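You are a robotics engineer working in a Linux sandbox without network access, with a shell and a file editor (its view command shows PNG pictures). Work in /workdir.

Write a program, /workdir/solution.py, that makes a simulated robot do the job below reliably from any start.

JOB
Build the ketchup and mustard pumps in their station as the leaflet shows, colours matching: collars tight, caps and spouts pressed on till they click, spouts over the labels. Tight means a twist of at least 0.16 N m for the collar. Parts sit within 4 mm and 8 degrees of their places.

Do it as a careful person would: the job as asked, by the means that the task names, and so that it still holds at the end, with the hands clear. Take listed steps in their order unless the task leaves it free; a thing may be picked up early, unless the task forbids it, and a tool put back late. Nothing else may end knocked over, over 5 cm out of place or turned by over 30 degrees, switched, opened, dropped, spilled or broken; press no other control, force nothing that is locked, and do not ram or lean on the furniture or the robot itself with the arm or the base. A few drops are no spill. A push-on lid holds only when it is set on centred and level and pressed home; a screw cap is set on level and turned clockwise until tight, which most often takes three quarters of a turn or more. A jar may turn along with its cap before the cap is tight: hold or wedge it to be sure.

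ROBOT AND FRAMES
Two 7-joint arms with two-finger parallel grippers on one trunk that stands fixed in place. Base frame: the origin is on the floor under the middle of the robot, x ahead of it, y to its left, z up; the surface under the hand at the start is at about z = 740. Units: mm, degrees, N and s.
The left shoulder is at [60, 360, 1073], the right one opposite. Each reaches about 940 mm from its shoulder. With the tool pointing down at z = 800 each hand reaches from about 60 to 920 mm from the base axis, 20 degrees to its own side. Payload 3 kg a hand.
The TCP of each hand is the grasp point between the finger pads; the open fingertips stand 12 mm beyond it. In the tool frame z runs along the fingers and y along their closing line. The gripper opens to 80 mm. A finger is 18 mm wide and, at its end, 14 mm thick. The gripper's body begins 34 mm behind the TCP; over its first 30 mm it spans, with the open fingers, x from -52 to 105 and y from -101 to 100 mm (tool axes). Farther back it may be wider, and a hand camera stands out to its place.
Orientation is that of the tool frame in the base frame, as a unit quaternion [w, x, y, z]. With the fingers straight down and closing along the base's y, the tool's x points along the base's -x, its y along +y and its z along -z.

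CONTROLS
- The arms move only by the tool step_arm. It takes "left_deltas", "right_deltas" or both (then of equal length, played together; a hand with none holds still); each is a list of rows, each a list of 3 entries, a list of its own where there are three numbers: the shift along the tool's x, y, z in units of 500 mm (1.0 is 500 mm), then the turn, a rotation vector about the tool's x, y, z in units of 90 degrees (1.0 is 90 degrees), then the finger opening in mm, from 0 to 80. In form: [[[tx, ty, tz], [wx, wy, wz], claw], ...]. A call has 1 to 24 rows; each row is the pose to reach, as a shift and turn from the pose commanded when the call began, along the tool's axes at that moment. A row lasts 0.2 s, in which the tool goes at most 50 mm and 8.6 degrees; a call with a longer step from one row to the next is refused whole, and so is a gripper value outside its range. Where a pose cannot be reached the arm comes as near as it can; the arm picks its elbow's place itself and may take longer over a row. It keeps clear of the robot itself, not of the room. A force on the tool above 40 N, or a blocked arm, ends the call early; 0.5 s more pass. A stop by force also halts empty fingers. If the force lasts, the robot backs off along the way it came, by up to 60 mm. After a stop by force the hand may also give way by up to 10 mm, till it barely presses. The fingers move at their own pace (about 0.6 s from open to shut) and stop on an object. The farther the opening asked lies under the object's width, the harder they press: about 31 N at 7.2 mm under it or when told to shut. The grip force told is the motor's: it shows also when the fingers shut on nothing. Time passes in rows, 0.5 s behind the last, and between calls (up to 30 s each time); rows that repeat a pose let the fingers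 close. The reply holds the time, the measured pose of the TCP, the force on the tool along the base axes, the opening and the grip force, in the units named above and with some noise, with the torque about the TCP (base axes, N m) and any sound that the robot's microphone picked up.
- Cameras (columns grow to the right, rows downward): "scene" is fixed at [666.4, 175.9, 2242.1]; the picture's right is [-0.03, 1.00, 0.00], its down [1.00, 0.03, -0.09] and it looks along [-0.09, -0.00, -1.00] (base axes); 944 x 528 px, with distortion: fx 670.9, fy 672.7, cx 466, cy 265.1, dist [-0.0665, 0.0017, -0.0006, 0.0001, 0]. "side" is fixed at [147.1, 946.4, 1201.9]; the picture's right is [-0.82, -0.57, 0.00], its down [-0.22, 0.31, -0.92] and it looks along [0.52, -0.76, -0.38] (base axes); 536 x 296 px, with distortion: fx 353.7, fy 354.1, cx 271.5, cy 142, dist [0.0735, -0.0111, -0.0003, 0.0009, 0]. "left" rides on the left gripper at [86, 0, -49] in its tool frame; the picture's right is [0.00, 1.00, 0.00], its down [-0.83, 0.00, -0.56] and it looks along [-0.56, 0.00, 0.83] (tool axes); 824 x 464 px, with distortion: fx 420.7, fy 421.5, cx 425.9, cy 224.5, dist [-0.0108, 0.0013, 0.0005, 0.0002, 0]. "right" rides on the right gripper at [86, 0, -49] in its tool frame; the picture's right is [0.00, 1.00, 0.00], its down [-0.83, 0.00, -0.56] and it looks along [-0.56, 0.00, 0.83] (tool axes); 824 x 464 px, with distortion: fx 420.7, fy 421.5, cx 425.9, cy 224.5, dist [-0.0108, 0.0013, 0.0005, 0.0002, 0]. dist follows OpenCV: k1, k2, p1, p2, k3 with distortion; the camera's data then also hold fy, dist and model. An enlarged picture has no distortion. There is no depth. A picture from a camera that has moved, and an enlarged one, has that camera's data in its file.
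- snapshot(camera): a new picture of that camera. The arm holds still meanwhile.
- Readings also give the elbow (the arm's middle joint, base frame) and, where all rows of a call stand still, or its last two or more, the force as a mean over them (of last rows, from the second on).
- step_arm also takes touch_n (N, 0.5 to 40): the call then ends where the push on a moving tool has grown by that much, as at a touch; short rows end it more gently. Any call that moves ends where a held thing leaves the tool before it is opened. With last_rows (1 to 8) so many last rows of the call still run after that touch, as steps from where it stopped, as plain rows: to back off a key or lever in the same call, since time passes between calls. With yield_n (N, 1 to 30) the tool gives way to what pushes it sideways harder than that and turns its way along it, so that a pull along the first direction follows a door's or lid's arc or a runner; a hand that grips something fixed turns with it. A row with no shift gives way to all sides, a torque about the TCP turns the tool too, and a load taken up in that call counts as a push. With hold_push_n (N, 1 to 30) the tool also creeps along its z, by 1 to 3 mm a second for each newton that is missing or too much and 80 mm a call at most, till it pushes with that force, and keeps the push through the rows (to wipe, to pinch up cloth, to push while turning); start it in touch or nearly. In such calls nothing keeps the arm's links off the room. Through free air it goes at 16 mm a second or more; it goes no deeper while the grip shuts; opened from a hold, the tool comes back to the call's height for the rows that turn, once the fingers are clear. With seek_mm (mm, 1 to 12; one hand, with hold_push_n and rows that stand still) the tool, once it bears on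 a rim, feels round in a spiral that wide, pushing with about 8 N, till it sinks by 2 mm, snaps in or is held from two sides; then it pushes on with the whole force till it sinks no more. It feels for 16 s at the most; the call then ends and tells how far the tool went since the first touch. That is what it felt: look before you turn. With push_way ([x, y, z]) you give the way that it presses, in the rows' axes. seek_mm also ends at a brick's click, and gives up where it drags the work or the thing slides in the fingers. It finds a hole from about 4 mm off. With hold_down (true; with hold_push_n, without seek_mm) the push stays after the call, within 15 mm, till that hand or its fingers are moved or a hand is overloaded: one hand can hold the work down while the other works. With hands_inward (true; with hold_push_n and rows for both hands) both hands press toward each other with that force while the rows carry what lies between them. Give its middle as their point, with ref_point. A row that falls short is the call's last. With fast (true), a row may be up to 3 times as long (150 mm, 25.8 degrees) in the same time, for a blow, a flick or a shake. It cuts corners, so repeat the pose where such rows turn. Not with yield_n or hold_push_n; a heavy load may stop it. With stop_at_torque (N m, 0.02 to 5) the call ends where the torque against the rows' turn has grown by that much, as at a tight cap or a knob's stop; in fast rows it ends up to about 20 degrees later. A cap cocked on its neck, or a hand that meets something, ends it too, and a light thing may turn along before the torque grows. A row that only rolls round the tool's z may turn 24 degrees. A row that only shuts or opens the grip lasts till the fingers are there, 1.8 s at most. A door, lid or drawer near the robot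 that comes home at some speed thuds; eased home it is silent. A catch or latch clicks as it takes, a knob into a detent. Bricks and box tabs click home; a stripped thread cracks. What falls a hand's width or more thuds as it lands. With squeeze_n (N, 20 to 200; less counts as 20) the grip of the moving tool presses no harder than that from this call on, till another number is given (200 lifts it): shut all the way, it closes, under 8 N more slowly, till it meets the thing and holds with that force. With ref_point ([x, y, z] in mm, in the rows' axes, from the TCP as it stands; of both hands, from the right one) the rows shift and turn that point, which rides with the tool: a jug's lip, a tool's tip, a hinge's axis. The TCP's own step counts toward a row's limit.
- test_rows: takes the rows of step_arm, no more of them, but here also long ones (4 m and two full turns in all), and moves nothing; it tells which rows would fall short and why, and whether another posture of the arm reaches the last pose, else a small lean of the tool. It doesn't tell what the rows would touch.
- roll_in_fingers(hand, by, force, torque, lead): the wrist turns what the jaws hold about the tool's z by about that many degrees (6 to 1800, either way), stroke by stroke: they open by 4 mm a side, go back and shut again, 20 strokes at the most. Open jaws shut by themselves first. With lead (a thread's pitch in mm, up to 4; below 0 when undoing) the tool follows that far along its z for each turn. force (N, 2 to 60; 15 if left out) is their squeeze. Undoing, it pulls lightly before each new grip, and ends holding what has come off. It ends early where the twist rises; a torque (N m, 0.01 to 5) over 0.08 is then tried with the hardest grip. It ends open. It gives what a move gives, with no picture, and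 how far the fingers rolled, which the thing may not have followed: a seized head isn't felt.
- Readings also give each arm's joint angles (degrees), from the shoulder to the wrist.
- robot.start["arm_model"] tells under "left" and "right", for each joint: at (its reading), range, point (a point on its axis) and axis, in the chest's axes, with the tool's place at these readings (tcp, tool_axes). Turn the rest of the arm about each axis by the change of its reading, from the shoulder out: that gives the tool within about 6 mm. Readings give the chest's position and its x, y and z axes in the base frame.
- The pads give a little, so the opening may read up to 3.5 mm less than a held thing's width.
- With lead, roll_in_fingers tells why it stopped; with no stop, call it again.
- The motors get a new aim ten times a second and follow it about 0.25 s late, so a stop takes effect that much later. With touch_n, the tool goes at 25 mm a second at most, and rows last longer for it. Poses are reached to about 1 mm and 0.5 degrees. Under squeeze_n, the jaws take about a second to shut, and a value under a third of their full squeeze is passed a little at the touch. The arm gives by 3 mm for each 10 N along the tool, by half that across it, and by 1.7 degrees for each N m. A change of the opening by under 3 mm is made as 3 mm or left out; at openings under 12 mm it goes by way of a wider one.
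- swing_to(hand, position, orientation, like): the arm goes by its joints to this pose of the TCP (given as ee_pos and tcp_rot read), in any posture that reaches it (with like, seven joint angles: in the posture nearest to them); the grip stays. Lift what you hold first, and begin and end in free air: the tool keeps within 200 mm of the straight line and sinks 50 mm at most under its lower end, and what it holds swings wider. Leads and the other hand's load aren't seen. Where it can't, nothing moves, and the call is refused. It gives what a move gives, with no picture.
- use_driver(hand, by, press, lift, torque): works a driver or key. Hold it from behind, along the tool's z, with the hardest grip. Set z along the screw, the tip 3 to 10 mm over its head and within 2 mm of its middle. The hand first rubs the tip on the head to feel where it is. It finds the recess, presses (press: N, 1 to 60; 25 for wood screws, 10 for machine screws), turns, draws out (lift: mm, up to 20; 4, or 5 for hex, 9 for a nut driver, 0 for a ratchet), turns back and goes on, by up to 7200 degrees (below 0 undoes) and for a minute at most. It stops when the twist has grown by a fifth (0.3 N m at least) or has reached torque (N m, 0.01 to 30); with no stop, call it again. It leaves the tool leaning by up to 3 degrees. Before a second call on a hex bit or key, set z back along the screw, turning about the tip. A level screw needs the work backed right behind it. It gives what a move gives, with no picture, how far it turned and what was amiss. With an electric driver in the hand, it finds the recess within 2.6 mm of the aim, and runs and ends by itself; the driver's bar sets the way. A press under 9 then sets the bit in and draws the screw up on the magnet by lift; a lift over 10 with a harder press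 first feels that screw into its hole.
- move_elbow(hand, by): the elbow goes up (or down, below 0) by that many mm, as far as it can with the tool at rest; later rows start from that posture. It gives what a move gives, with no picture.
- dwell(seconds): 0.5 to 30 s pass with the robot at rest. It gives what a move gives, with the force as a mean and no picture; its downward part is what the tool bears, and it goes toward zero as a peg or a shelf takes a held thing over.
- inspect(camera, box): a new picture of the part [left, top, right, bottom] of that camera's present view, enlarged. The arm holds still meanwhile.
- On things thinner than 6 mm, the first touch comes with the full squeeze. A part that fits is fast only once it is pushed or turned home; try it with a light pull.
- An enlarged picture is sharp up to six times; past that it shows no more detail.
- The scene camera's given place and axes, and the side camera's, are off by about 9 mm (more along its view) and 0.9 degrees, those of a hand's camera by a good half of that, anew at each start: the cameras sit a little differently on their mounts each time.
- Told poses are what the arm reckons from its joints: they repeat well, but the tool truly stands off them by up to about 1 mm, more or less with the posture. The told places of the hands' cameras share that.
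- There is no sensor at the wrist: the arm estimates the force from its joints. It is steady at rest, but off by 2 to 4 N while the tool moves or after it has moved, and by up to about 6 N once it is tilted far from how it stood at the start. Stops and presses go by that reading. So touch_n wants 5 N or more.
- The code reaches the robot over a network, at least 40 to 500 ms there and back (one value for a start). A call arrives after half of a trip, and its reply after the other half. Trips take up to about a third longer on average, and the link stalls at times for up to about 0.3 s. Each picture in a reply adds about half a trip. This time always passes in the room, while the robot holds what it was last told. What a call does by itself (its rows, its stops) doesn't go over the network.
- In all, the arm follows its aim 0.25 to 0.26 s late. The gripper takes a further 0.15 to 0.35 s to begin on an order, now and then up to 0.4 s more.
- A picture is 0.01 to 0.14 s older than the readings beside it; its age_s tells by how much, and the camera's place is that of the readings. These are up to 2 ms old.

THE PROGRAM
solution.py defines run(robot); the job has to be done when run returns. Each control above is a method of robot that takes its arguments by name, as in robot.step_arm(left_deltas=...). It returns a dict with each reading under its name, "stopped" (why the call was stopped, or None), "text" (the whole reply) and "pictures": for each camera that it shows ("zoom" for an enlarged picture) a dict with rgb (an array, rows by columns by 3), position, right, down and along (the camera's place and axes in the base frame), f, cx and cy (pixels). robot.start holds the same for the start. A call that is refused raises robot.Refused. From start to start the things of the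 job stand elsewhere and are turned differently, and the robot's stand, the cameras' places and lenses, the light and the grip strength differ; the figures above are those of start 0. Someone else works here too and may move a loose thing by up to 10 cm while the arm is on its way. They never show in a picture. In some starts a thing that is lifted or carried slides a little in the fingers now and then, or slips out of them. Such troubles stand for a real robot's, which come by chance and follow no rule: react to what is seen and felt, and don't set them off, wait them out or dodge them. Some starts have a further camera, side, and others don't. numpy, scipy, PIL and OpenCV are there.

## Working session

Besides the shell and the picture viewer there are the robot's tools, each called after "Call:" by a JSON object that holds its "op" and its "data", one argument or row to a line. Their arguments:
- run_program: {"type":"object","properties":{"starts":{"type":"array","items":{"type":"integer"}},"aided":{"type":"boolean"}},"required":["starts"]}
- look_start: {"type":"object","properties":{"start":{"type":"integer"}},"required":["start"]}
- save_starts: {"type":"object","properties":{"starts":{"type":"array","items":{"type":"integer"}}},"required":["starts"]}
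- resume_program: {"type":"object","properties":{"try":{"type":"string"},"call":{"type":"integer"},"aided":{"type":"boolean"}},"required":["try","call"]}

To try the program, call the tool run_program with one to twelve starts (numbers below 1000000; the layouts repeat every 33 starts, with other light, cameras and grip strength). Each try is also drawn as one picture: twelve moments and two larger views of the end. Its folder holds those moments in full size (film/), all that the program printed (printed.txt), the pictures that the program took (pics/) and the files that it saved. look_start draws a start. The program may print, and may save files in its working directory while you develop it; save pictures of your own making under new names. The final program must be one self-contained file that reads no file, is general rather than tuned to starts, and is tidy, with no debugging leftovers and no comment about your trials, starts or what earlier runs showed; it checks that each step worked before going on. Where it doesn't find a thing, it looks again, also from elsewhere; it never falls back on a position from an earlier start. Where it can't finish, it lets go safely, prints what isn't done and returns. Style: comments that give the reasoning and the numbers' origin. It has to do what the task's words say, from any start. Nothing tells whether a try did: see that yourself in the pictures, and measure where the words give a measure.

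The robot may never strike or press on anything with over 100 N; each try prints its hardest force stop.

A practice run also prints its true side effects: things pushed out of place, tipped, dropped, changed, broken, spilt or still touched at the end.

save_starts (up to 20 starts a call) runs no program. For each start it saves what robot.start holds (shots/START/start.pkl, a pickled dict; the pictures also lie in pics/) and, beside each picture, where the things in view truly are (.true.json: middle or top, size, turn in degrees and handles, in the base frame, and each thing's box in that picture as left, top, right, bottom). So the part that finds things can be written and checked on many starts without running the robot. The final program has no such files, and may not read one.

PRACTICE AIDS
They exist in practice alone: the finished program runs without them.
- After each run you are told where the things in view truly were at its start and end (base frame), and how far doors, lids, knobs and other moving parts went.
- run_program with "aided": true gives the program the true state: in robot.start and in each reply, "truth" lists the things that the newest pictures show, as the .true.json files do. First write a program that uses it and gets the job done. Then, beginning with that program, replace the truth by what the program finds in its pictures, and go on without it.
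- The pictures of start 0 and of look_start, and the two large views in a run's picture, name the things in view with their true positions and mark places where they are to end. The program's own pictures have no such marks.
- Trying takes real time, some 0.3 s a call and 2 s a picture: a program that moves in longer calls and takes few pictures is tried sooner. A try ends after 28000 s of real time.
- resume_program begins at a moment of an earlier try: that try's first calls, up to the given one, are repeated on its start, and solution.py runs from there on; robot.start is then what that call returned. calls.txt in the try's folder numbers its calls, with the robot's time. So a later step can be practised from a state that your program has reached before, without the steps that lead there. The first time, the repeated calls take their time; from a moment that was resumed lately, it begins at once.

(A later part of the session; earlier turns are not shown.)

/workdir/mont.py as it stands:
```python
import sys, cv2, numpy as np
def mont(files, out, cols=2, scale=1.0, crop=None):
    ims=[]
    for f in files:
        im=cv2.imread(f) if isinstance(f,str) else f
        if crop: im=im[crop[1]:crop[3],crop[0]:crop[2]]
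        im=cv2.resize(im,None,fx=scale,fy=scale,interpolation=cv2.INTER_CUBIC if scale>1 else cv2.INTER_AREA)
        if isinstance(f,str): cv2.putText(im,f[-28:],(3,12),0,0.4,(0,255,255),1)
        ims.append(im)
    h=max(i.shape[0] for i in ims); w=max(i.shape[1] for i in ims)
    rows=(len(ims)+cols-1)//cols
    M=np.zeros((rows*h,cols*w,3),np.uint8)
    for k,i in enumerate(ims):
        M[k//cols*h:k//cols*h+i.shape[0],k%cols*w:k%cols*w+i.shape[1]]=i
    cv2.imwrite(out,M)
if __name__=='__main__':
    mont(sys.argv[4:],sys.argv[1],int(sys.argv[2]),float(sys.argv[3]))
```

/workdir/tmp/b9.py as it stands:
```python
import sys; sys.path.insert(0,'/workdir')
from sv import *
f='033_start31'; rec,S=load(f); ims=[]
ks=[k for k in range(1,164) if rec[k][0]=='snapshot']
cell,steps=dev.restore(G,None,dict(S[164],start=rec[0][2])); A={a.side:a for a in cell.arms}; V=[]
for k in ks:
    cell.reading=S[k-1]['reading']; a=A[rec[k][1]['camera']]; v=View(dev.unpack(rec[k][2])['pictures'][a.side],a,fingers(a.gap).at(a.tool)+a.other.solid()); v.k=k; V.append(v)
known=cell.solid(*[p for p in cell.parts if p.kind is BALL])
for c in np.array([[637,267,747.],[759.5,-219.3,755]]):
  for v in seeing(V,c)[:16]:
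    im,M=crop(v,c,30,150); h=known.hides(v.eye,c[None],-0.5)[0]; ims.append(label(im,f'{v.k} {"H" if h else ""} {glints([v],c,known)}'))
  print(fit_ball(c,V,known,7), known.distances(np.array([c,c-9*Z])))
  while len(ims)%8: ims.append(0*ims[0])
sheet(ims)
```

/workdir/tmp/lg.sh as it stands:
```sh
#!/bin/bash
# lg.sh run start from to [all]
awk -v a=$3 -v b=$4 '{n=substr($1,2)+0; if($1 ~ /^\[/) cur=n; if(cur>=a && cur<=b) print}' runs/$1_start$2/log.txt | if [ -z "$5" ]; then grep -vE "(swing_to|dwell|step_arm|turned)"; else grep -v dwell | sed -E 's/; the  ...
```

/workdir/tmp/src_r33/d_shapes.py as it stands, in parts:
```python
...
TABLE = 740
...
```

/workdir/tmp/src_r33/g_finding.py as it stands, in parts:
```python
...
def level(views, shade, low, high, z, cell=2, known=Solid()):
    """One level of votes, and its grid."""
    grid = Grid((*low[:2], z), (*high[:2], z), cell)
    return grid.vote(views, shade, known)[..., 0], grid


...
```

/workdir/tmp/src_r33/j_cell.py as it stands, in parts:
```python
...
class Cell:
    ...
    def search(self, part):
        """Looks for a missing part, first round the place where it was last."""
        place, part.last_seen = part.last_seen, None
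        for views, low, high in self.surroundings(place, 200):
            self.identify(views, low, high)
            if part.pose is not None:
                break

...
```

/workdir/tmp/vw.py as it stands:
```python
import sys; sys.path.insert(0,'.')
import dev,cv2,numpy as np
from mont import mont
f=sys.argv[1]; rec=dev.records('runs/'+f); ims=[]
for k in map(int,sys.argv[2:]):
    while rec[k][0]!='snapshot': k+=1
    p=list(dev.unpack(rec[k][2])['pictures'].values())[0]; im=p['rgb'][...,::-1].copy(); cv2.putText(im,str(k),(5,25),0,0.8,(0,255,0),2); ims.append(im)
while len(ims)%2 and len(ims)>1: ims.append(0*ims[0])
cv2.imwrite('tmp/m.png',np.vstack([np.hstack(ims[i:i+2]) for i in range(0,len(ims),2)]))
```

View /workdir/tmp/m.png

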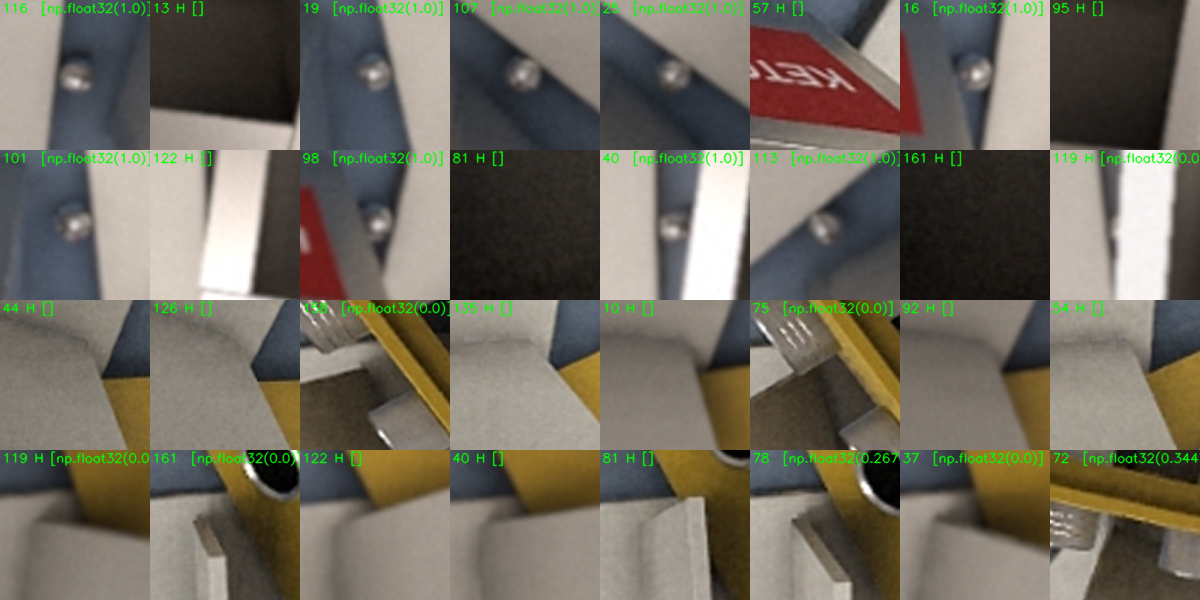

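```bash
cd /workdir && cat src/e_views.py | sed -n 1,127p; cat >> tmp/b9.py <<'E'
VV=V[26:]
for nm,W in ('first',V[:26]),('second',V[26:]):
    edges, grid = level(W, "edge", cell.low, cell.high, TABLE + 7, 2, known)
    blobs = cv2.GaussianBlur(edges, (0, 0), 2) - cv2.GaussianBlur(edges, (0, 0), 6)
    i,j=((np.array([637,267])-grid.low[:2])/2).astype(int)
    print(nm,np.round(blobs[i-4:i+5,j-6:j+7]*100).astype(int))
    im=np.hstack([edges[i-40:i+40,j-60:j+60],blobs[i-40:i+40,j-60:j+60]*3+0.3]); cv2.imwrite('tmp/m.png',cv2.resize(im*255,None,fx=4,fy=4))
E
python tmp/b9.py
```

```text
# ----------------------------------------------------------------------------------------------
# Pictures. Only the hand cameras are used: they come close, and they can be calibrated.
# ----------------------------------------------------------------------------------------------

CAMERA = shift(86, 0, -49) @ pose(np.array([[0, 1, 0], [-0.829, 0, -0.559], [-0.559, 0, 0.829]]).T)


def ramp(values, low, high):
    return np.clip((values - low) / (high - low), 0, 1)


class View:
    def __init__(self, picture, arm, hands):
        self.K = np.array([[picture["f"], 0, picture["cx"]], [0, picture.get("fy", picture["f"]), picture["cy"]], [0, 0, 1]])
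        rgb = np.ascontiguousarray(picture["rgb"])
        self.size = rgb.shape[1::-1]
        maps = cv2.initUndistortRectifyMap(self.K, np.array(picture.get("dist", np.zeros(5))), None, self.K, self.size, cv2.CV_32FC1)
        self.rgb = cv2.remap(rgb, *maps, cv2.INTER_CUBIC, borderMode=cv2.BORDER_REPLICATE)
        self.arm, self.posture, self.told_tool, self.hands, self.shades = arm, arm.posture, arm.told, hands, {}
        told = pose(np.array([picture[axis] for axis in ("right", "down", "along")]).T, picture["position"])
        self.on_mount = inverse(arm.told @ CAMERA) @ told
        self.place()

    def place(self):
        """Sets the camera's pose by the arm's calibration."""
        self.tool = self.arm.chain.drift(self.posture, self.arm.offsets) @ self.told_tool
        self.pose = self.tool @ self.arm.camera @ self.on_mount
        self.eye, self.P = self.pose[:3, 3], self.K @ inverse(self.pose)[:3]

    def project(self, points):
        """Pixels and depths."""
        p = points @ self.P[:, :3].T + self.P[:, 3]
        return p[..., :2] / np.maximum(p[..., 2:], 1), p[..., 2]

    def covers(self, pixels, border=3):
        return ((pixels > border) & (pixels < np.array(self.size) - 1 - border)).all(-1)

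    def rays(self, pixels):
        """Directions through the pixels, per mm of depth."""
        return np.concatenate([pixels, np.ones_like(pixels[..., :1])], -1) @ (self.pose[:3, :3] @ np.linalg.inv(self.K)).T

    def blank(self, image, solid, rim):
        """A copy of the image with 0 where the solid shows, and that many pixels round it."""
        mask = np.zeros_like(image)
        for piece in solid.pieces:
            pixels, depths = self.project(piece.reshape(-1, 3))
            if depths.min() > 1:
                cv2.fillConvexPoly(mask, cv2.convexHull(pixels.astype(np.int32)), 1)
        return image * (cv2.dilate(mask, np.ones((2 * rim + 1,) * 2)) == 0)

    def shade(self, name, place):
        """How surely each pixel shows red, yellow, the table's blue, dark, an edge, or steel near that place (1 to 255)."""
        per_mm = np.clip(round(2 * self.K[0, 0] / np.linalg.norm(place - self.eye)) / 2, 1, 6) if name == "steel" else 0
        if (name, per_mm) not in self.shades:
            r, g, b = cv2.split(cv2.GaussianBlur(self.rgb.astype(np.float32), (0, 0), 0.8))
            # Ratios hold in any light; the 12 grey levels quiet the grain in dark places.
            bright = np.maximum(np.maximum(r, g), b) + 12
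            if name == "red":
                sure = ramp((r - np.maximum(g, b) - 0.9 * np.maximum(g - b, 0)) / bright, 0.04, 0.38)
            elif name == "yellow":
                sure = ramp((np.minimum(r, g) - b - 0.9 * np.maximum(r - g, 0)) / bright, 0.05, 0.27)
            elif name == "blue":
                sure = ramp((b - r) / bright, 0.0, 0.2)
            elif name == "dark":
                sure = ramp(-bright, -160, -20)
            elif name == "edge":
                slope = np.hypot(cv2.Sobel(g, -1, 1, 0), cv2.Sobel(g, -1, 0, 1)) / 8
                sure = ramp(slope / (cv2.blur(g, (7, 7)) + 30), 0.012, 0.05)
            else:
                # Steel is a patch of fine glints, above the grain. Closing fills the gaps between a
                # spring's coils; opening then wipes out the thin lines that other things' edges leave.
                fine = np.abs(r - cv2.GaussianBlur(r, (0, 0), max(1.2, 0.6 * per_mm))) / (cv2.blur(r, (9, 9)) + 30)
                sure = ramp(fine - 3 * np.median(fine), 0.005, 0.025)
                # Where a soft lens blurs the glints, it still shows as a narrow grey patch on the table's blue.
                warmth = cv2.GaussianBlur((r - b) / bright, (0, 0), 0.7 * per_mm)
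                warmer = cv2.morphologyEx(warmth, cv2.MORPH_TOPHAT, np.ones((int(35 * per_mm),) * 2))
                sure = np.maximum(sure, ramp(warmer - np.median(warmer), 0.05, 0.15) * ramp(-warmth, -0.35, -0.25))
                for operation, mm in (cv2.MORPH_CLOSE, 5), (cv2.MORPH_OPEN, 7):
                    sure = cv2.morphologyEx(sure, operation, cv2.getStructuringElement(cv2.MORPH_ELLIPSE, (int(mm * per_mm) | 1,) * 2))
            self.shades[name, per_mm] = (1 + 254 * sure).astype(np.uint8)
        return self.shades[name, per_mm]


def lookup(image, pixels):
    return cv2.remap(image, pixels.astype(np.float32), None, cv2.INTER_LINEAR, borderMode=cv2.BORDER_REPLICATE).astype(np.float32)


class Grid:
    """Cells in a box over the table."""

    def __init__(self, low, high, cell):
        self.low, self.cell = np.array(low, float), cell
        self.shape = tuple(((np.array(high) - low) // cell).astype(int) + 1)

    def places(self, cells):
        return self.low[:np.shape(cells)[-1]] + self.cell * np.asarray(cells)

    def cells(self, places):
        return np.round((places - self.low[:np.shape(places)[-1]]) / self.cell).astype(np.int32)

    def layer(self, view, image, z, known):
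        """The image as thrown on the level z; 0 where the view doesn't reach or something known is in the way."""
        H = view.P @ [[0, self.cell, self.low[0]], [self.cell, 0, self.low[1]], [0, 0, z], [0, 0, 1]]
        layer = cv2.warpPerspective(image, H, self.shape[1::-1], flags=cv2.INTER_NEAREST | cv2.WARP_INVERSE_MAP)
        layer[H[2, 0] * np.arange(self.shape[1]) + H[2, 1] * np.arange(self.shape[0])[:, None] < -H[2, 2]] = 0
        for piece in (view.hands + known).pieces:
            corners = piece.reshape(-1, 3) - view.eye
            level = z - view.eye[2]
            if corners[:, 2].max() > level + 1:
                shadow = view.eye[:2] + corners[:, :2] * level / np.clip(corners[:, 2:], level, -5)
                cv2.fillConvexPoly(layer, cv2.convexHull(self.cells(shadow)[:, ::-1].copy()), 0)
        return layer

    def vote(self, views, shade, known=Solid()):
        """The shade's mean (0 to 1) in each cell over the views that see it; half of that if one view alone does.

        A known thing of the same shade tells nothing about the cells in front of it.
        """
        total, count = np.zeros(self.shape, np.uint16), np.zeros(self.shape, np.uint8)
        for view in views:
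            below = view.eye + view.pose[:3, 2] * (view.eye[2] - TABLE) / max(-view.pose[2, 2], 0.5)
            image = view.blank(view.shade(shade, below), known.only(known.shades == shade), 2)
            for k in range(self.shape[2]):
                layer = self.layer(view, image, self.low[2] + k * self.cell, known)
                total[..., k] += layer
                count[..., k] += layer > 0
        return total / (np.float32(255) * np.maximum(count, 2))
(array([[  1. ,   0. ,   0. , 636.3],
       [  0. ,   1. ,   0. , 270.4],
       [  0. ,   0. ,   1. , 747. ],
       [  0. ,   0. ,   0. ,   1. ]]), np.float64(0.6748624269963276)) [ 7. -2.]
(array([[   1. ,    0. ,    0. ,  760.5],
       [   0. ,    1. ,    0. , -219.2],
       [   0. ,    0. ,    1. ,  755. ],
       [   0. ,    0. ,    0. ,    1. ]]), np.float64(0.3315516628098931)) [ 6.9 -2. ]
first [[-1  1  5  9 14 18 23 28 32 34 33 25 13]
 [-1  3  9 15 21 27 31 34 37 37 34 25 12]
 [-1  4 11 20 27 33 37 39 40 39 35 26 12]
 [-2  4 13 23 31 37 40 42 42 41 35 26 12]
 [-4  3 13 23 32 39 42 43 43 41 36 26 12]
 [-5  2 12 22 32 38 42 43 43 42 36 26 12]
 [-6  0  9 20 29 36 40 42 43 41 36 26 13]
 [-7 -2  6 16 25 32 37 40 41 40 36 27 13]
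 [-7 -4  3 11 20 27 32 35 38 39 35 26 13]]
second [[ -7  -5  -1   5  12  19  25  31  35  37  34  26  13]
 [ -6  -4   2  10  19  27  33  37  40  40  36  27  13]
 [ -6  -2   5  15  25  33  39  42  44  42  37  27  13]
 [ -6  -2   7  18  29  37  43  45  46  44  38  27  13]
 [ -7  -2   8  19  31  39  44  47  47  45  39  28  14]
 [ -8  -3   7  19  30  39  44  47  47  45  39  28  14]
 [ -9  -4   5  16  28  37  43  46  46  44  39  29  15]
 [-10  -6   2  13  24  33  39  43  44  43  38  29  15]
 [-11  -9  -2   8  18  27  34  39  41  41  38  29  15]][ WARN:0@3.817] global loadsave.cpp:1063 imwrite_ Unsupported depth image for selected encoder is fallbacked to CV_8U.
```

View /workdir/tmp/m.png

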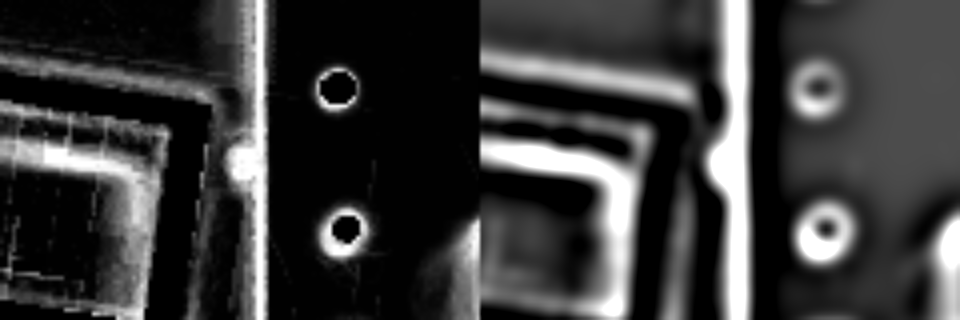

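```bash
cd /workdir && python - <<'E'
import re,glob,numpy as np
T=[];F=[]
for f in sorted(glob.glob('runs/03[0-3]_start*')):
    for l in open(f+'/log.txt'):
        m=re.search(r'found steel ball \[(.*?)\] \[.*?\] ([\d.]+) ERR \[(.*?)\]',l)
        if m:
            e=np.array(m[3].split(),float); s=float(m[2])
            (T if np.linalg.norm(e)<8 else F).append((s,f[5:],l.split()[0],m[1],round(float(np.linalg.norm(e)),1)))
print(len(T),[t for t in sorted(T)[:12]]); print(sorted(F)); print(sorted(T,key=lambda t:-t[4])[:8])
E
W=200 bash tmp/lg.sh 033 24 80 700 | grep -v "found [ry]\|carried\|excess\|pump \|spin" | cut -c1-190
```

```text
193 [(0.49, '030_start23', '[217', ' 761.2 -291.   755. ', 1.0), (0.5, '033_start28', '[81', '798.7 455.9 747. ', 1.1), (0.51, '030_start23', '[79', ' 762.  -289.8  755. ', 1.0), (0.51, '031_start23', '[79', ' 761.1 -289.9  755. ', 0.1), (0.53, '032_start27', '[149', ' 608.7 -173.6  755. ', 0.9), (0.55, '030_start12', '[187', '783.2 268.8 755. ', 1.2), (0.55, '030_start8', '[139', '752.3 409.3 755. ', 0.8), (0.55, '033_start24', '[284', ' 667.6 -114.9  755. ', 1.3), (0.55, '033_start31', '[81', '619.3 461.7 755. ', 0.4), (0.56, '030_start23', '[192', ' 817.8 -336.7  755. ', 0.7), (0.56, '031_start8', '[177', '752.  409.6 755. ', 0.4), (0.56, '033_start32', '[81', '557.6 312.1 755. ', 0.4)]
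[(0.38, '030_start7', '[815', '524.7 114.7 755. ', 193.0), (0.38, '033_start31', '[164', ' 759.5 -219.3  755. ', 82.6), (0.39, '033_start31', '[190', ' 829.6 -259.3  747. ', 137.6), (0.52, '030_start23', '[79', ' 817.3 -336.6  755. ', 73.1), (0.53, '031_start23', '[79', ' 817.1 -336.6  755. ', 72.9), (0.55, '032_start28', '[81', '870.  349.4 747. ', 127.3)]
[(0.72, '030_start9', '[80', '485.9 328.9 747. ', 2.2), (0.62, '031_start8', '[283', '821.1 409.9 755. ', 2.2), (0.65, '031_start18', '[80', '624.4 460.4 755. ', 2.1), (0.74, '032_start22', '[81', '509.9 343.  747. ', 2.1), (0.6, '030_start12', '[79', '784.  268.8 755. ', 2.0), (0.71, '031_start18', '[80', '800.3 305.  747. ', 2.0), (0.67, '030_start0', '[80', '685.5 -31.8 755. ', 1.9), (0.71, '030_start7', '[80', '484.  258.4 747. ', 1.9)]
[81 123s] found steel spring [593.8  85.5 775. ] [   0.4   -2.4 -100. ] 0.77 ERR [ 0.8  0.5 -0. ] tilt 179/0
[81 123s] found steel spring [806.8 108.2 774.9] [  -1.4    0.2 -100. ] 0.72 ERR [-1.2  0.2 -0.1] tilt 179/0
[81 123s] found steel ball [ 876.8 -111.6  747. ] [  0.   0. 100.] 0.77 ERR [-0.2  0.4  0. ] tilt 0/0
[81 123s] found steel ball [558.8 244.9 747. ] [  0.   0. 100.] 0.74 ERR [-1.2  0.9  0. ] tilt 0/0
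[81 123s] found steel ball [599.7 262.7 747. ] [  0.   0. 100.] 0.72 ERR [-0.3 -0.3  0. ] tilt 0/0
[155 271s] found steel ball [685.9 561.7 755. ] [  0.   0. 100.] 0.67 ERR [-0.1 -0.3  0. ] tilt 0/0
[155 271s] hemmed steel ball [ 876.8 -111.6  747. ] inf inf
[155 271s] hemmed red cap [934.  474.2 751. ] inf inf
[155 271s] hemmed yellow spout [763.1 -99.9 764.2] inf 2.3
[155 271s] PICK yellow spout right cost 2.3 lean 20 rel 72 [ 5.9 -0.2 24.4] 30 -3.5
[159 307s] confirm yellow spout [ 757.2 -111.1  762.6] 0.84 moved [0.1 0.1 0.5] ERR [-411.8  144.2  139.8] tilt 85/117 yaw 174/20.0
[161 313s] SETDOWN yellow spout [ 602.  -146.   775.5] 1.2
[187 360s] PICK red body left cost 0.4 lean 0 rel 0 [ 0.  17.  15.5] 31 0.8
[191 370s] confirm red body [769.7 495.2 839.8] 0.88 moved [-0.4 -0.1  0. ] ERR [0.3 0.1 0.7] tilt 0/0 yaw -90/-90.0
[206 399s] PLACED red body   ERR [-0.7 -0.1  0.5] tilt 0/0 yaw -88/-88.0
[208 401s] PICK steel ball right cost 12.2 lean 22 rel 22 [ 0.1 -0.8  8.8] 14 -3.5
[214 437s] confirm steel ball [ 877.2 -111.5  747. ] 0.62 moved [ 0.3 -0.1  0.1] ERR [ 0.2 -0.5  0.1] tilt 0/0
[216 442s] PRINT yellow pump's body: the right hand got no hold of the steel ball
[231 470s] found steel ball [ 876.9 -111.7  747. ] [  0.   0. 100.] 0.72 ERR [-0.1  0.3  0. ] tilt 0/0
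[231 470s] PICK steel ball right cost 11.4 lean 22 rel 22 [ 0.  -0.6  8.8] 14 -3.5
[235 501s] confirm steel ball [ 875.4 -111.8  747. ] 0.6 moved [ 1.4  0.  -0.6] ERR [ 1.5  0.4 -0.6] tilt 0/0
[237 506s] PRINT yellow pump's body: the right hand got no hold of the steel ball
[252 529s] found steel ball [ 876.7 -111.7  747. ] [  0.   0. 100.] 0.7 ERR [-0.3  0.3  0. ] tilt 0/0
[252 529s] PICK steel ball right cost 14.3 lean 22 rel 22 [ 0.1 -0.8  9. ] 14 -3.5
[256 562s] confirm steel ball [ 877.4 -111.4  747. ] 0.59 moved [ 0.6 -0.2  0.2] ERR [ 0.4 -0.5  0.2] tilt 0/0
[258 567s] SETDOWN steel ball [ 662.  -116.   762.6] 2.8
[284 617s] found steel ball [ 667.6 -114.9  755. ] [  0.   0. 100.] 0.55 ERR [0.6 1.1 0. ] tilt 0/14
[284 617s] PICK red cap left cost 4.3 lean 34 rel 34 [ 6.8  2.6 20.2] 36 -3.5
[288 653s] confirm red cap [934.5 473.2 740.1] 0.86 moved [0.6 0.9 0.3] ERR [-0.3  0.9 -0.3] tilt 0/0
[290 659s] SETDOWN red cap [602. 454. 778.] 5.5
[317 721s] PICK yellow body right cost 1.2 lean 15 rel 15 [-0.3 16.  19.4] 31 0.8
[323 746s] confirm yellow body [ 769.1 -195.1  839.1] 0.71 moved [ 1.3 -0.9  0.8] ERR [-2.2  1.3  2. ] tilt 2/0 yaw -90/-89.0
[338 788s] PLACED yellow body   ERR [-0.2  1.1  0.5] tilt 0/0 yaw -88/-88.0
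[340 790s] PICK steel ball left cost 0.9 lean 6 rel 6 [0.7 0.4 7.5] 14 0.8
[346 802s] confirm steel ball [685.5 561.7 755. ] 0.49 moved [-0.2  0.3 -0. ] ERR [0.  0.6 0. ] tilt 0/0
[359 823s] PLACED steel ball heard: thud  ERR [ 0.4 -0.2 -0.5] tilt 0/67
[359 823s] PICK steel ball left cost 0.8 lean 6 rel 6 [-0.2 -0.8  7.5] 14 0.8
[364 831s] confirm steel ball [559.2 244.9 747. ] 0.55 moved [-0.3  0.1 -0. ] ERR [1.  0.6 0.1] tilt 0/0
[377 852s] PLACED steel ball heard: thud  ERR [ 0.2  0.3 -0.9] tilt 0/72
[377 852s] PICK steel spring left cost 0.5 lean 0 rel 180 [  0.    0.  -30.5] 21.5 0.8
[382 863s] confirm steel spring [806.8 107.3 775. ] 0.7 moved [0.1 0.8 0. ] ERR [-1.1  0.8  0. ] tilt 180/0
[395 889s] PLACED steel spring   ERR [1.5 0.8 0.6] tilt 0/0
[395 889s] PICK steel spring left cost 0.4 lean 15 rel 165 [  1.    0.3 -14. ] 21.5 0.8
[400 898s] confirm steel spring [593.8  85.2 775. ] 0.67 moved [ 0.  -0.3 -0. ] ERR [-0.7  0.3  0.2] tilt 180/0
[413 920s] PLACED steel spring   ERR [0.4 0.4 0. ] tilt 0/0
[413 920s] PICK red plunger left cost 0.1 lean 0 rel 0 [ 0.   0.  60.7] 10 0.8
[418 928s] confirm red plunger [717.  328.6 749.6] 0.77 moved [-0.1 -0.2  0. ] ERR [ 0.5 -0.3 -2.1] tilt 1/0
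[421 935s] PRINT red pump's plunger: the red plunger slipped out of the left hand
[441 966s] PICK red plunger left cost 11.6 lean 4 rel 94 [ 0.4 -7.2 76.7] 10 -3.5
[445 1005s] confirm red plunger [694.9 306.5 752.6] 0.79 moved [0.  0.  0.3] ERR [ 1.   0.3 -0.2] tilt 95/97
[447 1010s] PRINT red pump's plunger: the left hand got no hold of the red plunger
[467 1040s] PICK red plunger left cost 14.2 lean 27 rel 71 [ 0.1 -5.7 56.1] 10 -3.5
[471 1079s] confirm red plunger [695.2 306.4 752.4] 0.81 moved [0.1 0.1 0.4] ERR [ 0.6  0.2 -0.4] tilt 95/97
[473 1084s] PRINT red pump's plunger: the left hand got no hold of the red plunger
[493 1114s] PICK red plunger left cost 10.6 lean 33 rel 64 [ 0.6 -6.3 52.8] 10 -3.5
[497 1153s] confirm red plunger [694.9 306.1 753.7] 0.83 moved [-0.2  0.2  0.2] ERR [-0.7  0.2 -0.6] tilt 97/97
[499 1158s] PRINT red pump's plunger: the left hand got no hold of the red plunger
[519 1191s] PICK red plunger left cost 13.0 lean 30 rel 67 [ 0.2 -7.3 58.2] 10 -3.5
[523 1229s] confirm red plunger [695. 306. 754.] 0.83 moved [0.  0.5 0.3] ERR [-0.4  0.3 -0.7] tilt 97/97
[525 1234s] PRINT red pump's plunger: the left hand got no hold of the red plunger
[615 1382s] PRINT red pump's plunger: the red plunger is nowhere to be seen
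[699 1537s] PRINT red pump's plunger: the red plunger is nowhere to be seen
[699 1537s] real 3462 s, cpu 1035 s, rss 320 MB
```

```bash
cd /workdir && for a in "418 422" "443 448" "469 474" "495 500" "521 526" "213 217" "234 238" "255 259"; do W=170 bash tmp/lg.sh 033 24 $a all | grep -v PRINT; echo; done; python tmp/vw.py 033_start24 445 471 497 523
```

```text
[418 928s] confirm red plunger [717.  328.6 749.6] 0.77 moved [-0.1 -0.2  0. ] ERR [ 0.5 -0.3 -2.1] tilt 1/0
[419 932s] left [715.9 329.3 809.9] F [-0.6 -1.4  0.8] M [ 30.  -6. -10.] gap 19.1 
[420 934s] left [715.8 329.4 810.2] F [-0.5 -1.4  0.6] M [ 26.  -3. -11.] gap 9.3 
[421 935s] left [715.8 328.8 998.9] F [-0.7 -0.6  1.5] M [ -1. -21. -17.] gap 0.0 STOP 5 (left hand): the held thing left the tool
[422 937s] left [716.  328.5 999.3] F [-0.6 -0.6  1.7] M [ -1. -21. -14.] gap 7.9 

[443 1004s] left [615.9 321.9 807.4] F [1.  0.2 1.4] M [  9.   8. -22.] gap 19.1 
[445 1005s] confirm red plunger [694.9 306.5 752.6] 0.79 moved [0.  0.  0.3] ERR [ 1.   0.3 -0.2] tilt 95/97
[446 1009s] left [617.9 319.5 761.7] F [0.4 0.1 2.2] M [ -7.   5. -11.] gap 19.1 STOP 2 (left hand): touch
[447 1010s] left [617.9 319.7 761.7] F [-1.   0.1  3.3] M [ -4.  14. -16.] gap 19.1 STOP 1 (left hand): touch
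[448 1011s] left [617.1 324.2 840.3] F [ 0.6 -1.7  0. ] M [23.  6.  0.] gap 19.1 

[469 1078s] left [615.3 320.9 802.5] F [ 0.2 -0.6  1.7] M [-1.  5. -8.] gap 19.1 
[471 1079s] confirm red plunger [695.2 306.4 752.4] 0.81 moved [0.1 0.1 0.4] ERR [ 0.6  0.2 -0.4] tilt 95/97
[472 1083s] left [634.  318.1 763.1] F [-1.5  1.   1.4] M [-6. -6.  0.] gap 18.9 STOP 2 (left hand): touch
[473 1084s] left [634.2 318.  763.1] F [-3.5  1.2  1.9] M [ -1. -15.   0.] gap 18.8 STOP 1 (left hand): touch
[474 1086s] left [602.1 324.3 835.9] F [ 1.3 -1.1  0.1] M [9. 0. 2.] gap 19.1 

[495 1152s] left [614.9 324.2 801. ] F [-0.6 -1.4  0.8] M [10. -6. -5.] gap 19.1 
[497 1153s] confirm red plunger [694.9 306.1 753.7] 0.83 moved [-0.2  0.2  0.2] ERR [-0.7  0.2 -0.6] tilt 97/97
[498 1156s] left [635.4 318.6 765. ] F [-0.6 -0.5  2. ] M [  2. -20.  -9.] gap 19.1 STOP 2 (left hand): touch
[499 1158s] left [635.4 318.6 765. ] F [-0.6  0.2  1.4] M [ -1. -16.  -4.] gap 18.9 STOP 1 (left hand): touch
[500 1159s] left [594.4 330.5 832.2] F [-0.4 -1.9 -0.5] M [ 11. -24.  19.] gap 19.1 

[521 1228s] left [609.5 321.5 801.9] F [-0.4 -1.3  1.9] M [15. -3.  2.] gap 19.1 
[523 1229s] confirm red plunger [695. 306. 754.] 0.83 moved [0.  0.5 0.3] ERR [-0.4  0.3 -0.7] tilt 97/97
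[524 1233s] left [632.7 318.  763.3] F [1.8 0.4 1.1] M [ 9. -3. 23.] gap 18.8 STOP 2 (left hand): touch
[525 1234s] left [632.5 318.  763.3] F [ 1.3 -0.2  1.9] M [12. 13. 17.] gap 18.8 STOP 1 (left hand): touch
[526 1235s] left [593.7 324.2 832.6] F [ 0.2 -0.8  0.5] M [  0.  -5. -10.] gap 19.1 

[214 437s] confirm steel ball [ 877.2 -111.5  747. ] 0.62 moved [ 0.3 -0.1  0.1] ERR [ 0.2 -0.5  0.1] tilt 0/0
[215 441s] right [ 874.2 -111.4  764.5] F [1.7 1.9 0.9] M [-11.  16.  -2.] gap 22.8 STOP 2 (right hand): touch
[216 442s] right [ 875.5 -111.5  763.1] F [0.9 0.9 4.2] M [ -1.  26. -17.] gap 22.8 STOP 1 (right hand): touch
[217 444s] right [ 844.9 -114.7  836.1] F [-0.7 -1.   2.7] M [20.  3. -5.] gap 22.8 

[235 501s] confirm steel ball [ 875.4 -111.8  747. ] 0.6 moved [ 1.4  0.  -0.6] ERR [ 1.5  0.4 -0.6] tilt 0/0
[236 505s] right [ 871.7 -112.2  769.4] F [2.  1.5 4.6] M [-48.  31.  10.] gap 22.8 STOP 2 (right hand): touch
[237 506s] right [ 871.4 -111.4  768.8] F [1.  2.3 2.2] M [-23.  -1.  10.] gap 22.8 STOP 1 (right hand): touch
[238 508s] right [ 841.4 -114.8  842.6] F [-1.   1.2 -0.1] M [-24.   3.  -2.] gap 22.8 

[256 562s] confirm steel ball [ 877.4 -111.4  747. ] 0.59 moved [ 0.6 -0.2  0.2] ERR [ 0.4 -0.5  0.2] tilt 0/0
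[257 565s] right [ 877.9 -111.3  756.9] F [1.  1.  5.1] M [-10.  22.  -1.] gap 22.8 
[258 567s] right [ 878.3 -111.5  755.7] F [-0.1  1.1  2. ] M [-5. -9. -7.] gap 12.4 
[258 567s] SETDOWN steel ball [ 662.  -116.   762.6] 2.8
[259 573s] right [ 803.5 -134.7 1039.8] F [1.7 0.5 0.7] M [-2.  9. -2.] gap 12.4 
```

View /workdir/tmp/m.png

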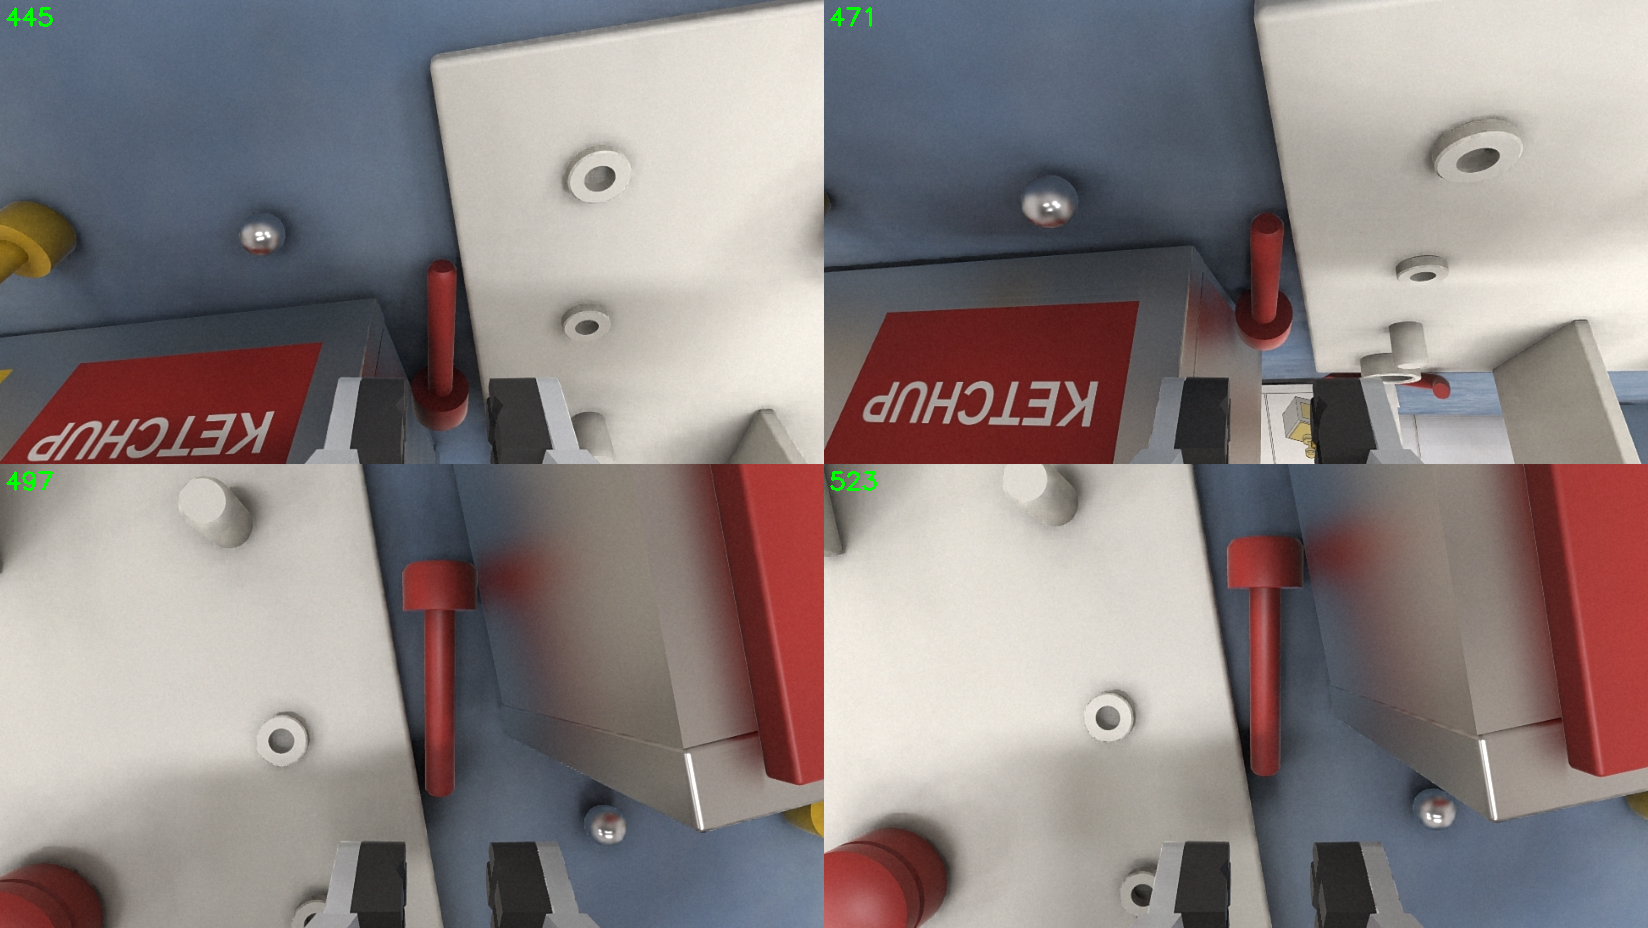

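```bash
cd /workdir && for f in runs/03[0-3]_start*; do grep -A40 -B1 "PRINT.*slipped" $f/log.txt | awk -v f=${f:5} '/left the tool|gap/ && !s {last=$0} /PRINT.*slipped/{s=1; print f, substr($0,1,200); print "     ", substr(last,1,60)} s&&/found/{print "     ", substr($0,1,110)} /^--/{s=0}' ; done | sed -E 's/PRINT [a-z]+ pump.s [a-z ]+://' | cut -c1-130; cat src/d_shapes.py | sed -n 1,81p
```

```text
030_start9 [492 1083s]  the red cap slipped out of the left hand
      [492 1083s] left swing_to [ 586.3  175.4 1053.7] F [ 2.7 -1.
      [512 1108s] found red cap [580.8 155.2 761.5] [  0.6   7.  -99.8] 0.9 ERR [ 0.9  0.  -0.5] tilt 176/180
031_start15 [108 236s]  the yellow body slipped out of the right hand
      [108 236s] right step_arm [ 691.3 -274.4 1039.6] F [1.4 0.2 
      [130 290s] found yellow body [ 712.  -273.7  839.9] [ -0.4  -0.1 100. ] 0.89 ERR [ 1.1  1.4 -0.6] tilt 0/0 yaw
031_start15 [139 314s]  the yellow body slipped out of the right hand
      [108 236s] right step_arm [ 691.3 -274.4 1039.6] F [1.4 0.2 
      [159 362s] found yellow body [706.4 -17.3 847.6] [ -1.6   0.4 100. ] 0.8 ERR [ 0.9  0.6 -0.9] tilt 1/0 yaw -90
031_start15 [226 542s]  the steel spring slipped out of the left hand
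      [226 542s] left step_arm [827.  103.9 911. ] F [ 1.1 -1.3 -0
      [241 588s] found steel spring [824.2 104.4 775. ] [ -1.4   1.  100. ] 0.6 ERR [ 1.2  0.4 -0. ] tilt 1/0
031_start4 [225 510s]  the red cap slipped out of the right hand
      [225 510s] right step_arm [526.2 276.7 792.9] F [-0.9 -0.6 -
      [247 546s] found red cap [536.1 279.2 748.2] [ -1.4   1.1 100. ] 0.92 ERR [ 1.  -0.7  0.2] tilt 1/0
032_start21 [256 400s]  the red collar slipped out of the left hand
      [256 400s] left step_arm [643.9 -44.3 972.6] F [0.8 1.5 0.4]
033_start24 [421 935s]  the red plunger slipped out of the left hand
      [421 935s] left step_arm [715.8 328.8 998.9] F [-0.7 -0.6  1
      [441 966s] found red plunger [694.8 306.6 754.1] [-98.   15.7 -12.4] 0.81 ERR [-0.9  0.5  0.4] tilt 97/97
      [467 1040s] found red plunger [695.  306.3 753.4] [-98.   15.7 -12.7] 0.78 ERR [-0.7  0.2 -0.4] tilt 97/97
033_start28 [533 996s]  the red cap slipped out of the left hand
      [533 996s] left step_arm [552.6 164.4 866.5] F [0.6 0.5 1.7]
      [554 1027s] found red cap [560.6 170.2 740.5] [ -1.7  -1.7 100. ] 0.91 ERR [ 0.4 -0.   0.5] tilt 1/0
033_start29 [393 877s]  the steel spring slipped out of the left hand
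      [393 877s] left step_arm [563.3 133.7 925.5] F [ 0.7  0.7 -1
      [414 912s] found steel spring [563.5 138.2 782.5] [  -1.3    0.2 -100. ] 0.5 ERR [-1.5 -0.8 -0.5] tilt 179/0
033_start30 [108 179s]  the yellow body slipped out of the right hand
      [108 179s] right step_arm [ 647.1 -228.8 1040.3] F [ 0.1  0.
      [130 207s] found yellow body [ 587.4 -193.1  803. ] [-86.5  40.6  29.5] 0.77 ERR [ 1.4 -0.8  0.1] tilt 73/73 y
033_start30 [456 839s]  the red cap slipped out of the left hand
      [456 839s] left swing_to [ 723.9  310.9 1040.9] F [-1.   1.4
      [477 865s] found red cap [745.5 469.4 765.3] [-8.9 99.6  0.6] 0.9 ERR [ 0.5 -0.6 -0.6] tilt 90/90
033_start4 [171 306s]  the steel spring slipped out of the left hand
      [171 306s] left swing_to [ 683.3  129.3 1042.1] F [-3.3 -5.4
      [191 334s] found steel spring [715.5 117.9 751.2] [17.7 98.4  0.3] 0.63 ERR [ 0.5 -1.1  0.2] tilt 90/90
# ----------------------------------------------------------------------------------------------
# The things of the job, as measured in enlarged pictures. A part's z is up when it is built in.
# ----------------------------------------------------------------------------------------------

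TABLE = 740
COLOURS = ("red", "yellow")

# The station's origin is the middle of its top; the labels are on its -y side.
STATION_TOP = TABLE + 95
WELLS = {"red": -66, "yellow": 66}
STATION = Solid(box((-132, 132), (-62, -50), (-95, 0)), box((-132, 132), (50, 62), (-95, 0)),
                *(box(x, (-50, 50), (-95, 0)) for x in ((-132, -116), (-16, 16), (116, 132))))
STATION += Solid(*(box((x - 52, x + 52), (-62, -61), (-75, -12)) for x in WELLS.values()), shades=COLOURS)
# The room that the finished pumps take up.
PUMPS = Solid(box((-122, 122), (-56, 56), (0, 85)))

# The left rack, from the middle of its plate's top; the right one is its mirror image.
RACK_TOP = TABLE + 8
RACK_PLATE = box((-140, 140), (-120, 120), (-8, 0))
RACK_FITTINGS = [box((19, 131), (y - 2.5, y + 2.5), (0, 89)) for y in (-3.5, 101.5)] + [
    lathe((0, radius), (height, radius), at=at) for at, radius, height in
    (((-105, -80), 8.5, 4), ((-45, -80), 8.5, 4), ((25, -75.5), 6.5, 16), ((95, -75.5), 17, 10), ((-45, 69.5), 11, 12))]

# A pump body's origin is the middle of its plate's top. Both necks end 18 mm above it.
AXIS, BARREL, OUTLET, NECK = np.eye(4), shift(0, 17, 0), shift(0, -33, 0), 18


@dataclass(eq=False)
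class Grip:
    """A round place to grip a part by: a frame on its axis, its width, and its lowest and highest z."""
    frame: np.ndarray
    width: float
    low: float
    high: float


class Kind:
    """A kind of part.

    shown: the solid that shows its shade; steel: the bare steel on a coloured part.
    spins: the turns about z that change its outline; alike: poses with nearly the same outline, and
    marks: points on necks and holes that tell these apart.
    """

    def __init__(self, name, shown, grips, steel=Solid(), spins=(0,), alike=(), marks=np.zeros((1, 3))):
        self.name, self.shown, self.steel, self.solid, self.grips = name, shown, steel, shown + steel, grips
        self.spins, self.alike, self.marks = spins, alike, marks
        self.middle, self.skin, self.round = (shown.low[0] + shown.high[0]) / 2, self.solid.skin(8), len(spins) == 1


def rod(radius, low, high, at=(0, 0)):
    return lathe((low, radius), (high, radius), at=at)


def mouth(radius, z, at=(0, 0)):
    return circle(np.array([*at, z]), Z, radius, 6)


BODY = Kind("body",
            Solid(box((-56, 56), (-56, 56), (-4, 0)), slab((-11, (-47, 47), (-47, 47)), (-4, (-49.5, 49.5), (-49.5, 49.5)))),
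            [Grip(BARREL, 31, 0, 18), Grip(BARREL, 30, -85, -11)],
            Solid(rod(15.5, 0, NECK, (0, 17)), rod(11.5, 0, NECK, (0, -33)), rod(15, -85, -11, (0, 17)),
                  *pipe([(0, -33, -11), (0, -33, -62), (0, 3, -77)], 4.5)),
            spins=(0, 22, 45, 67),
            alike=[turn(Z, spin) @ turn(X, flip, (0, 0, -2)) for spin in (0, 90, 180, 270) for flip in (0, 180)][1:],
            marks=np.vstack([mouth(12, NECK, (0, 17)), mouth(9.5, NECK, (0, -33)), mouth(8, -50, (0, 17)), mouth(8, -80, (0, 17))]))
BALL = Kind("ball", Solid(lathe(*((7 * np.sin(a), 7 * np.cos(a)) for a in np.radians(np.arange(-80, 81, 20))))), [Grip(AXIS, 14, -2.5, 2.5)])
SPRING = Kind("spring", Solid(rod(10.75, -35, 35)), [Grip(AXIS, 21.5, -33, 33)])
PLUNGER = Kind("plunger", Solid(rod(5, 13.5, 75), rod(11.75, 0, 13.5)), [Grip(AXIS, 10, 14, 74), Grip(AXIS, 23.5, 1, 13)])
COLLAR = Kind("collar", Solid(rod(21, 0, 18)), [Grip(AXIS, 42, 0, 18)], alike=[turn(X, 180, (0, 0, 9))], marks=mouth(2, 18.3))
CAP = Kind("cap", Solid(lathe((0, 18), (18.5, 18), (20.3, 13), (21.5, 7), (22, 1))), [Grip(AXIS, 36, 0, 18)],
           alike=[turn(X, 180, (0, 0, 10))], marks=mouth(2, -0.3))
SPOUT = Kind("spout",
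             Solid(lathe((0, 15), (19.5, 15), (25.5, 8.5)),
                   *pipe([(0, 0, 25), (0, 0, 38), (0, -2.5, 43), (0, -8, 45.3), (0, -53, 43.3), (0, -58.5, 40), (0, -62.4, 31)], 5)),
             [Grip(AXIS, 30, 0, 19.5), Grip(AXIS, 10, 28, 42), Grip(shift(0, -8, 45.3) @ turn(X, 92.5), 10, 0, 45)],
             spins=range(0, 360, 30))

# The leaflet's stand, from the middle of its foot: a tent whose front leans back by 27 degrees. Its fine
# print looks like a spring's coils.
LEAFLET = Solid(slab((0, (-98, 98), (-212, 212)), (285, (45, 60), (-212, 212))), shades="steel")
```

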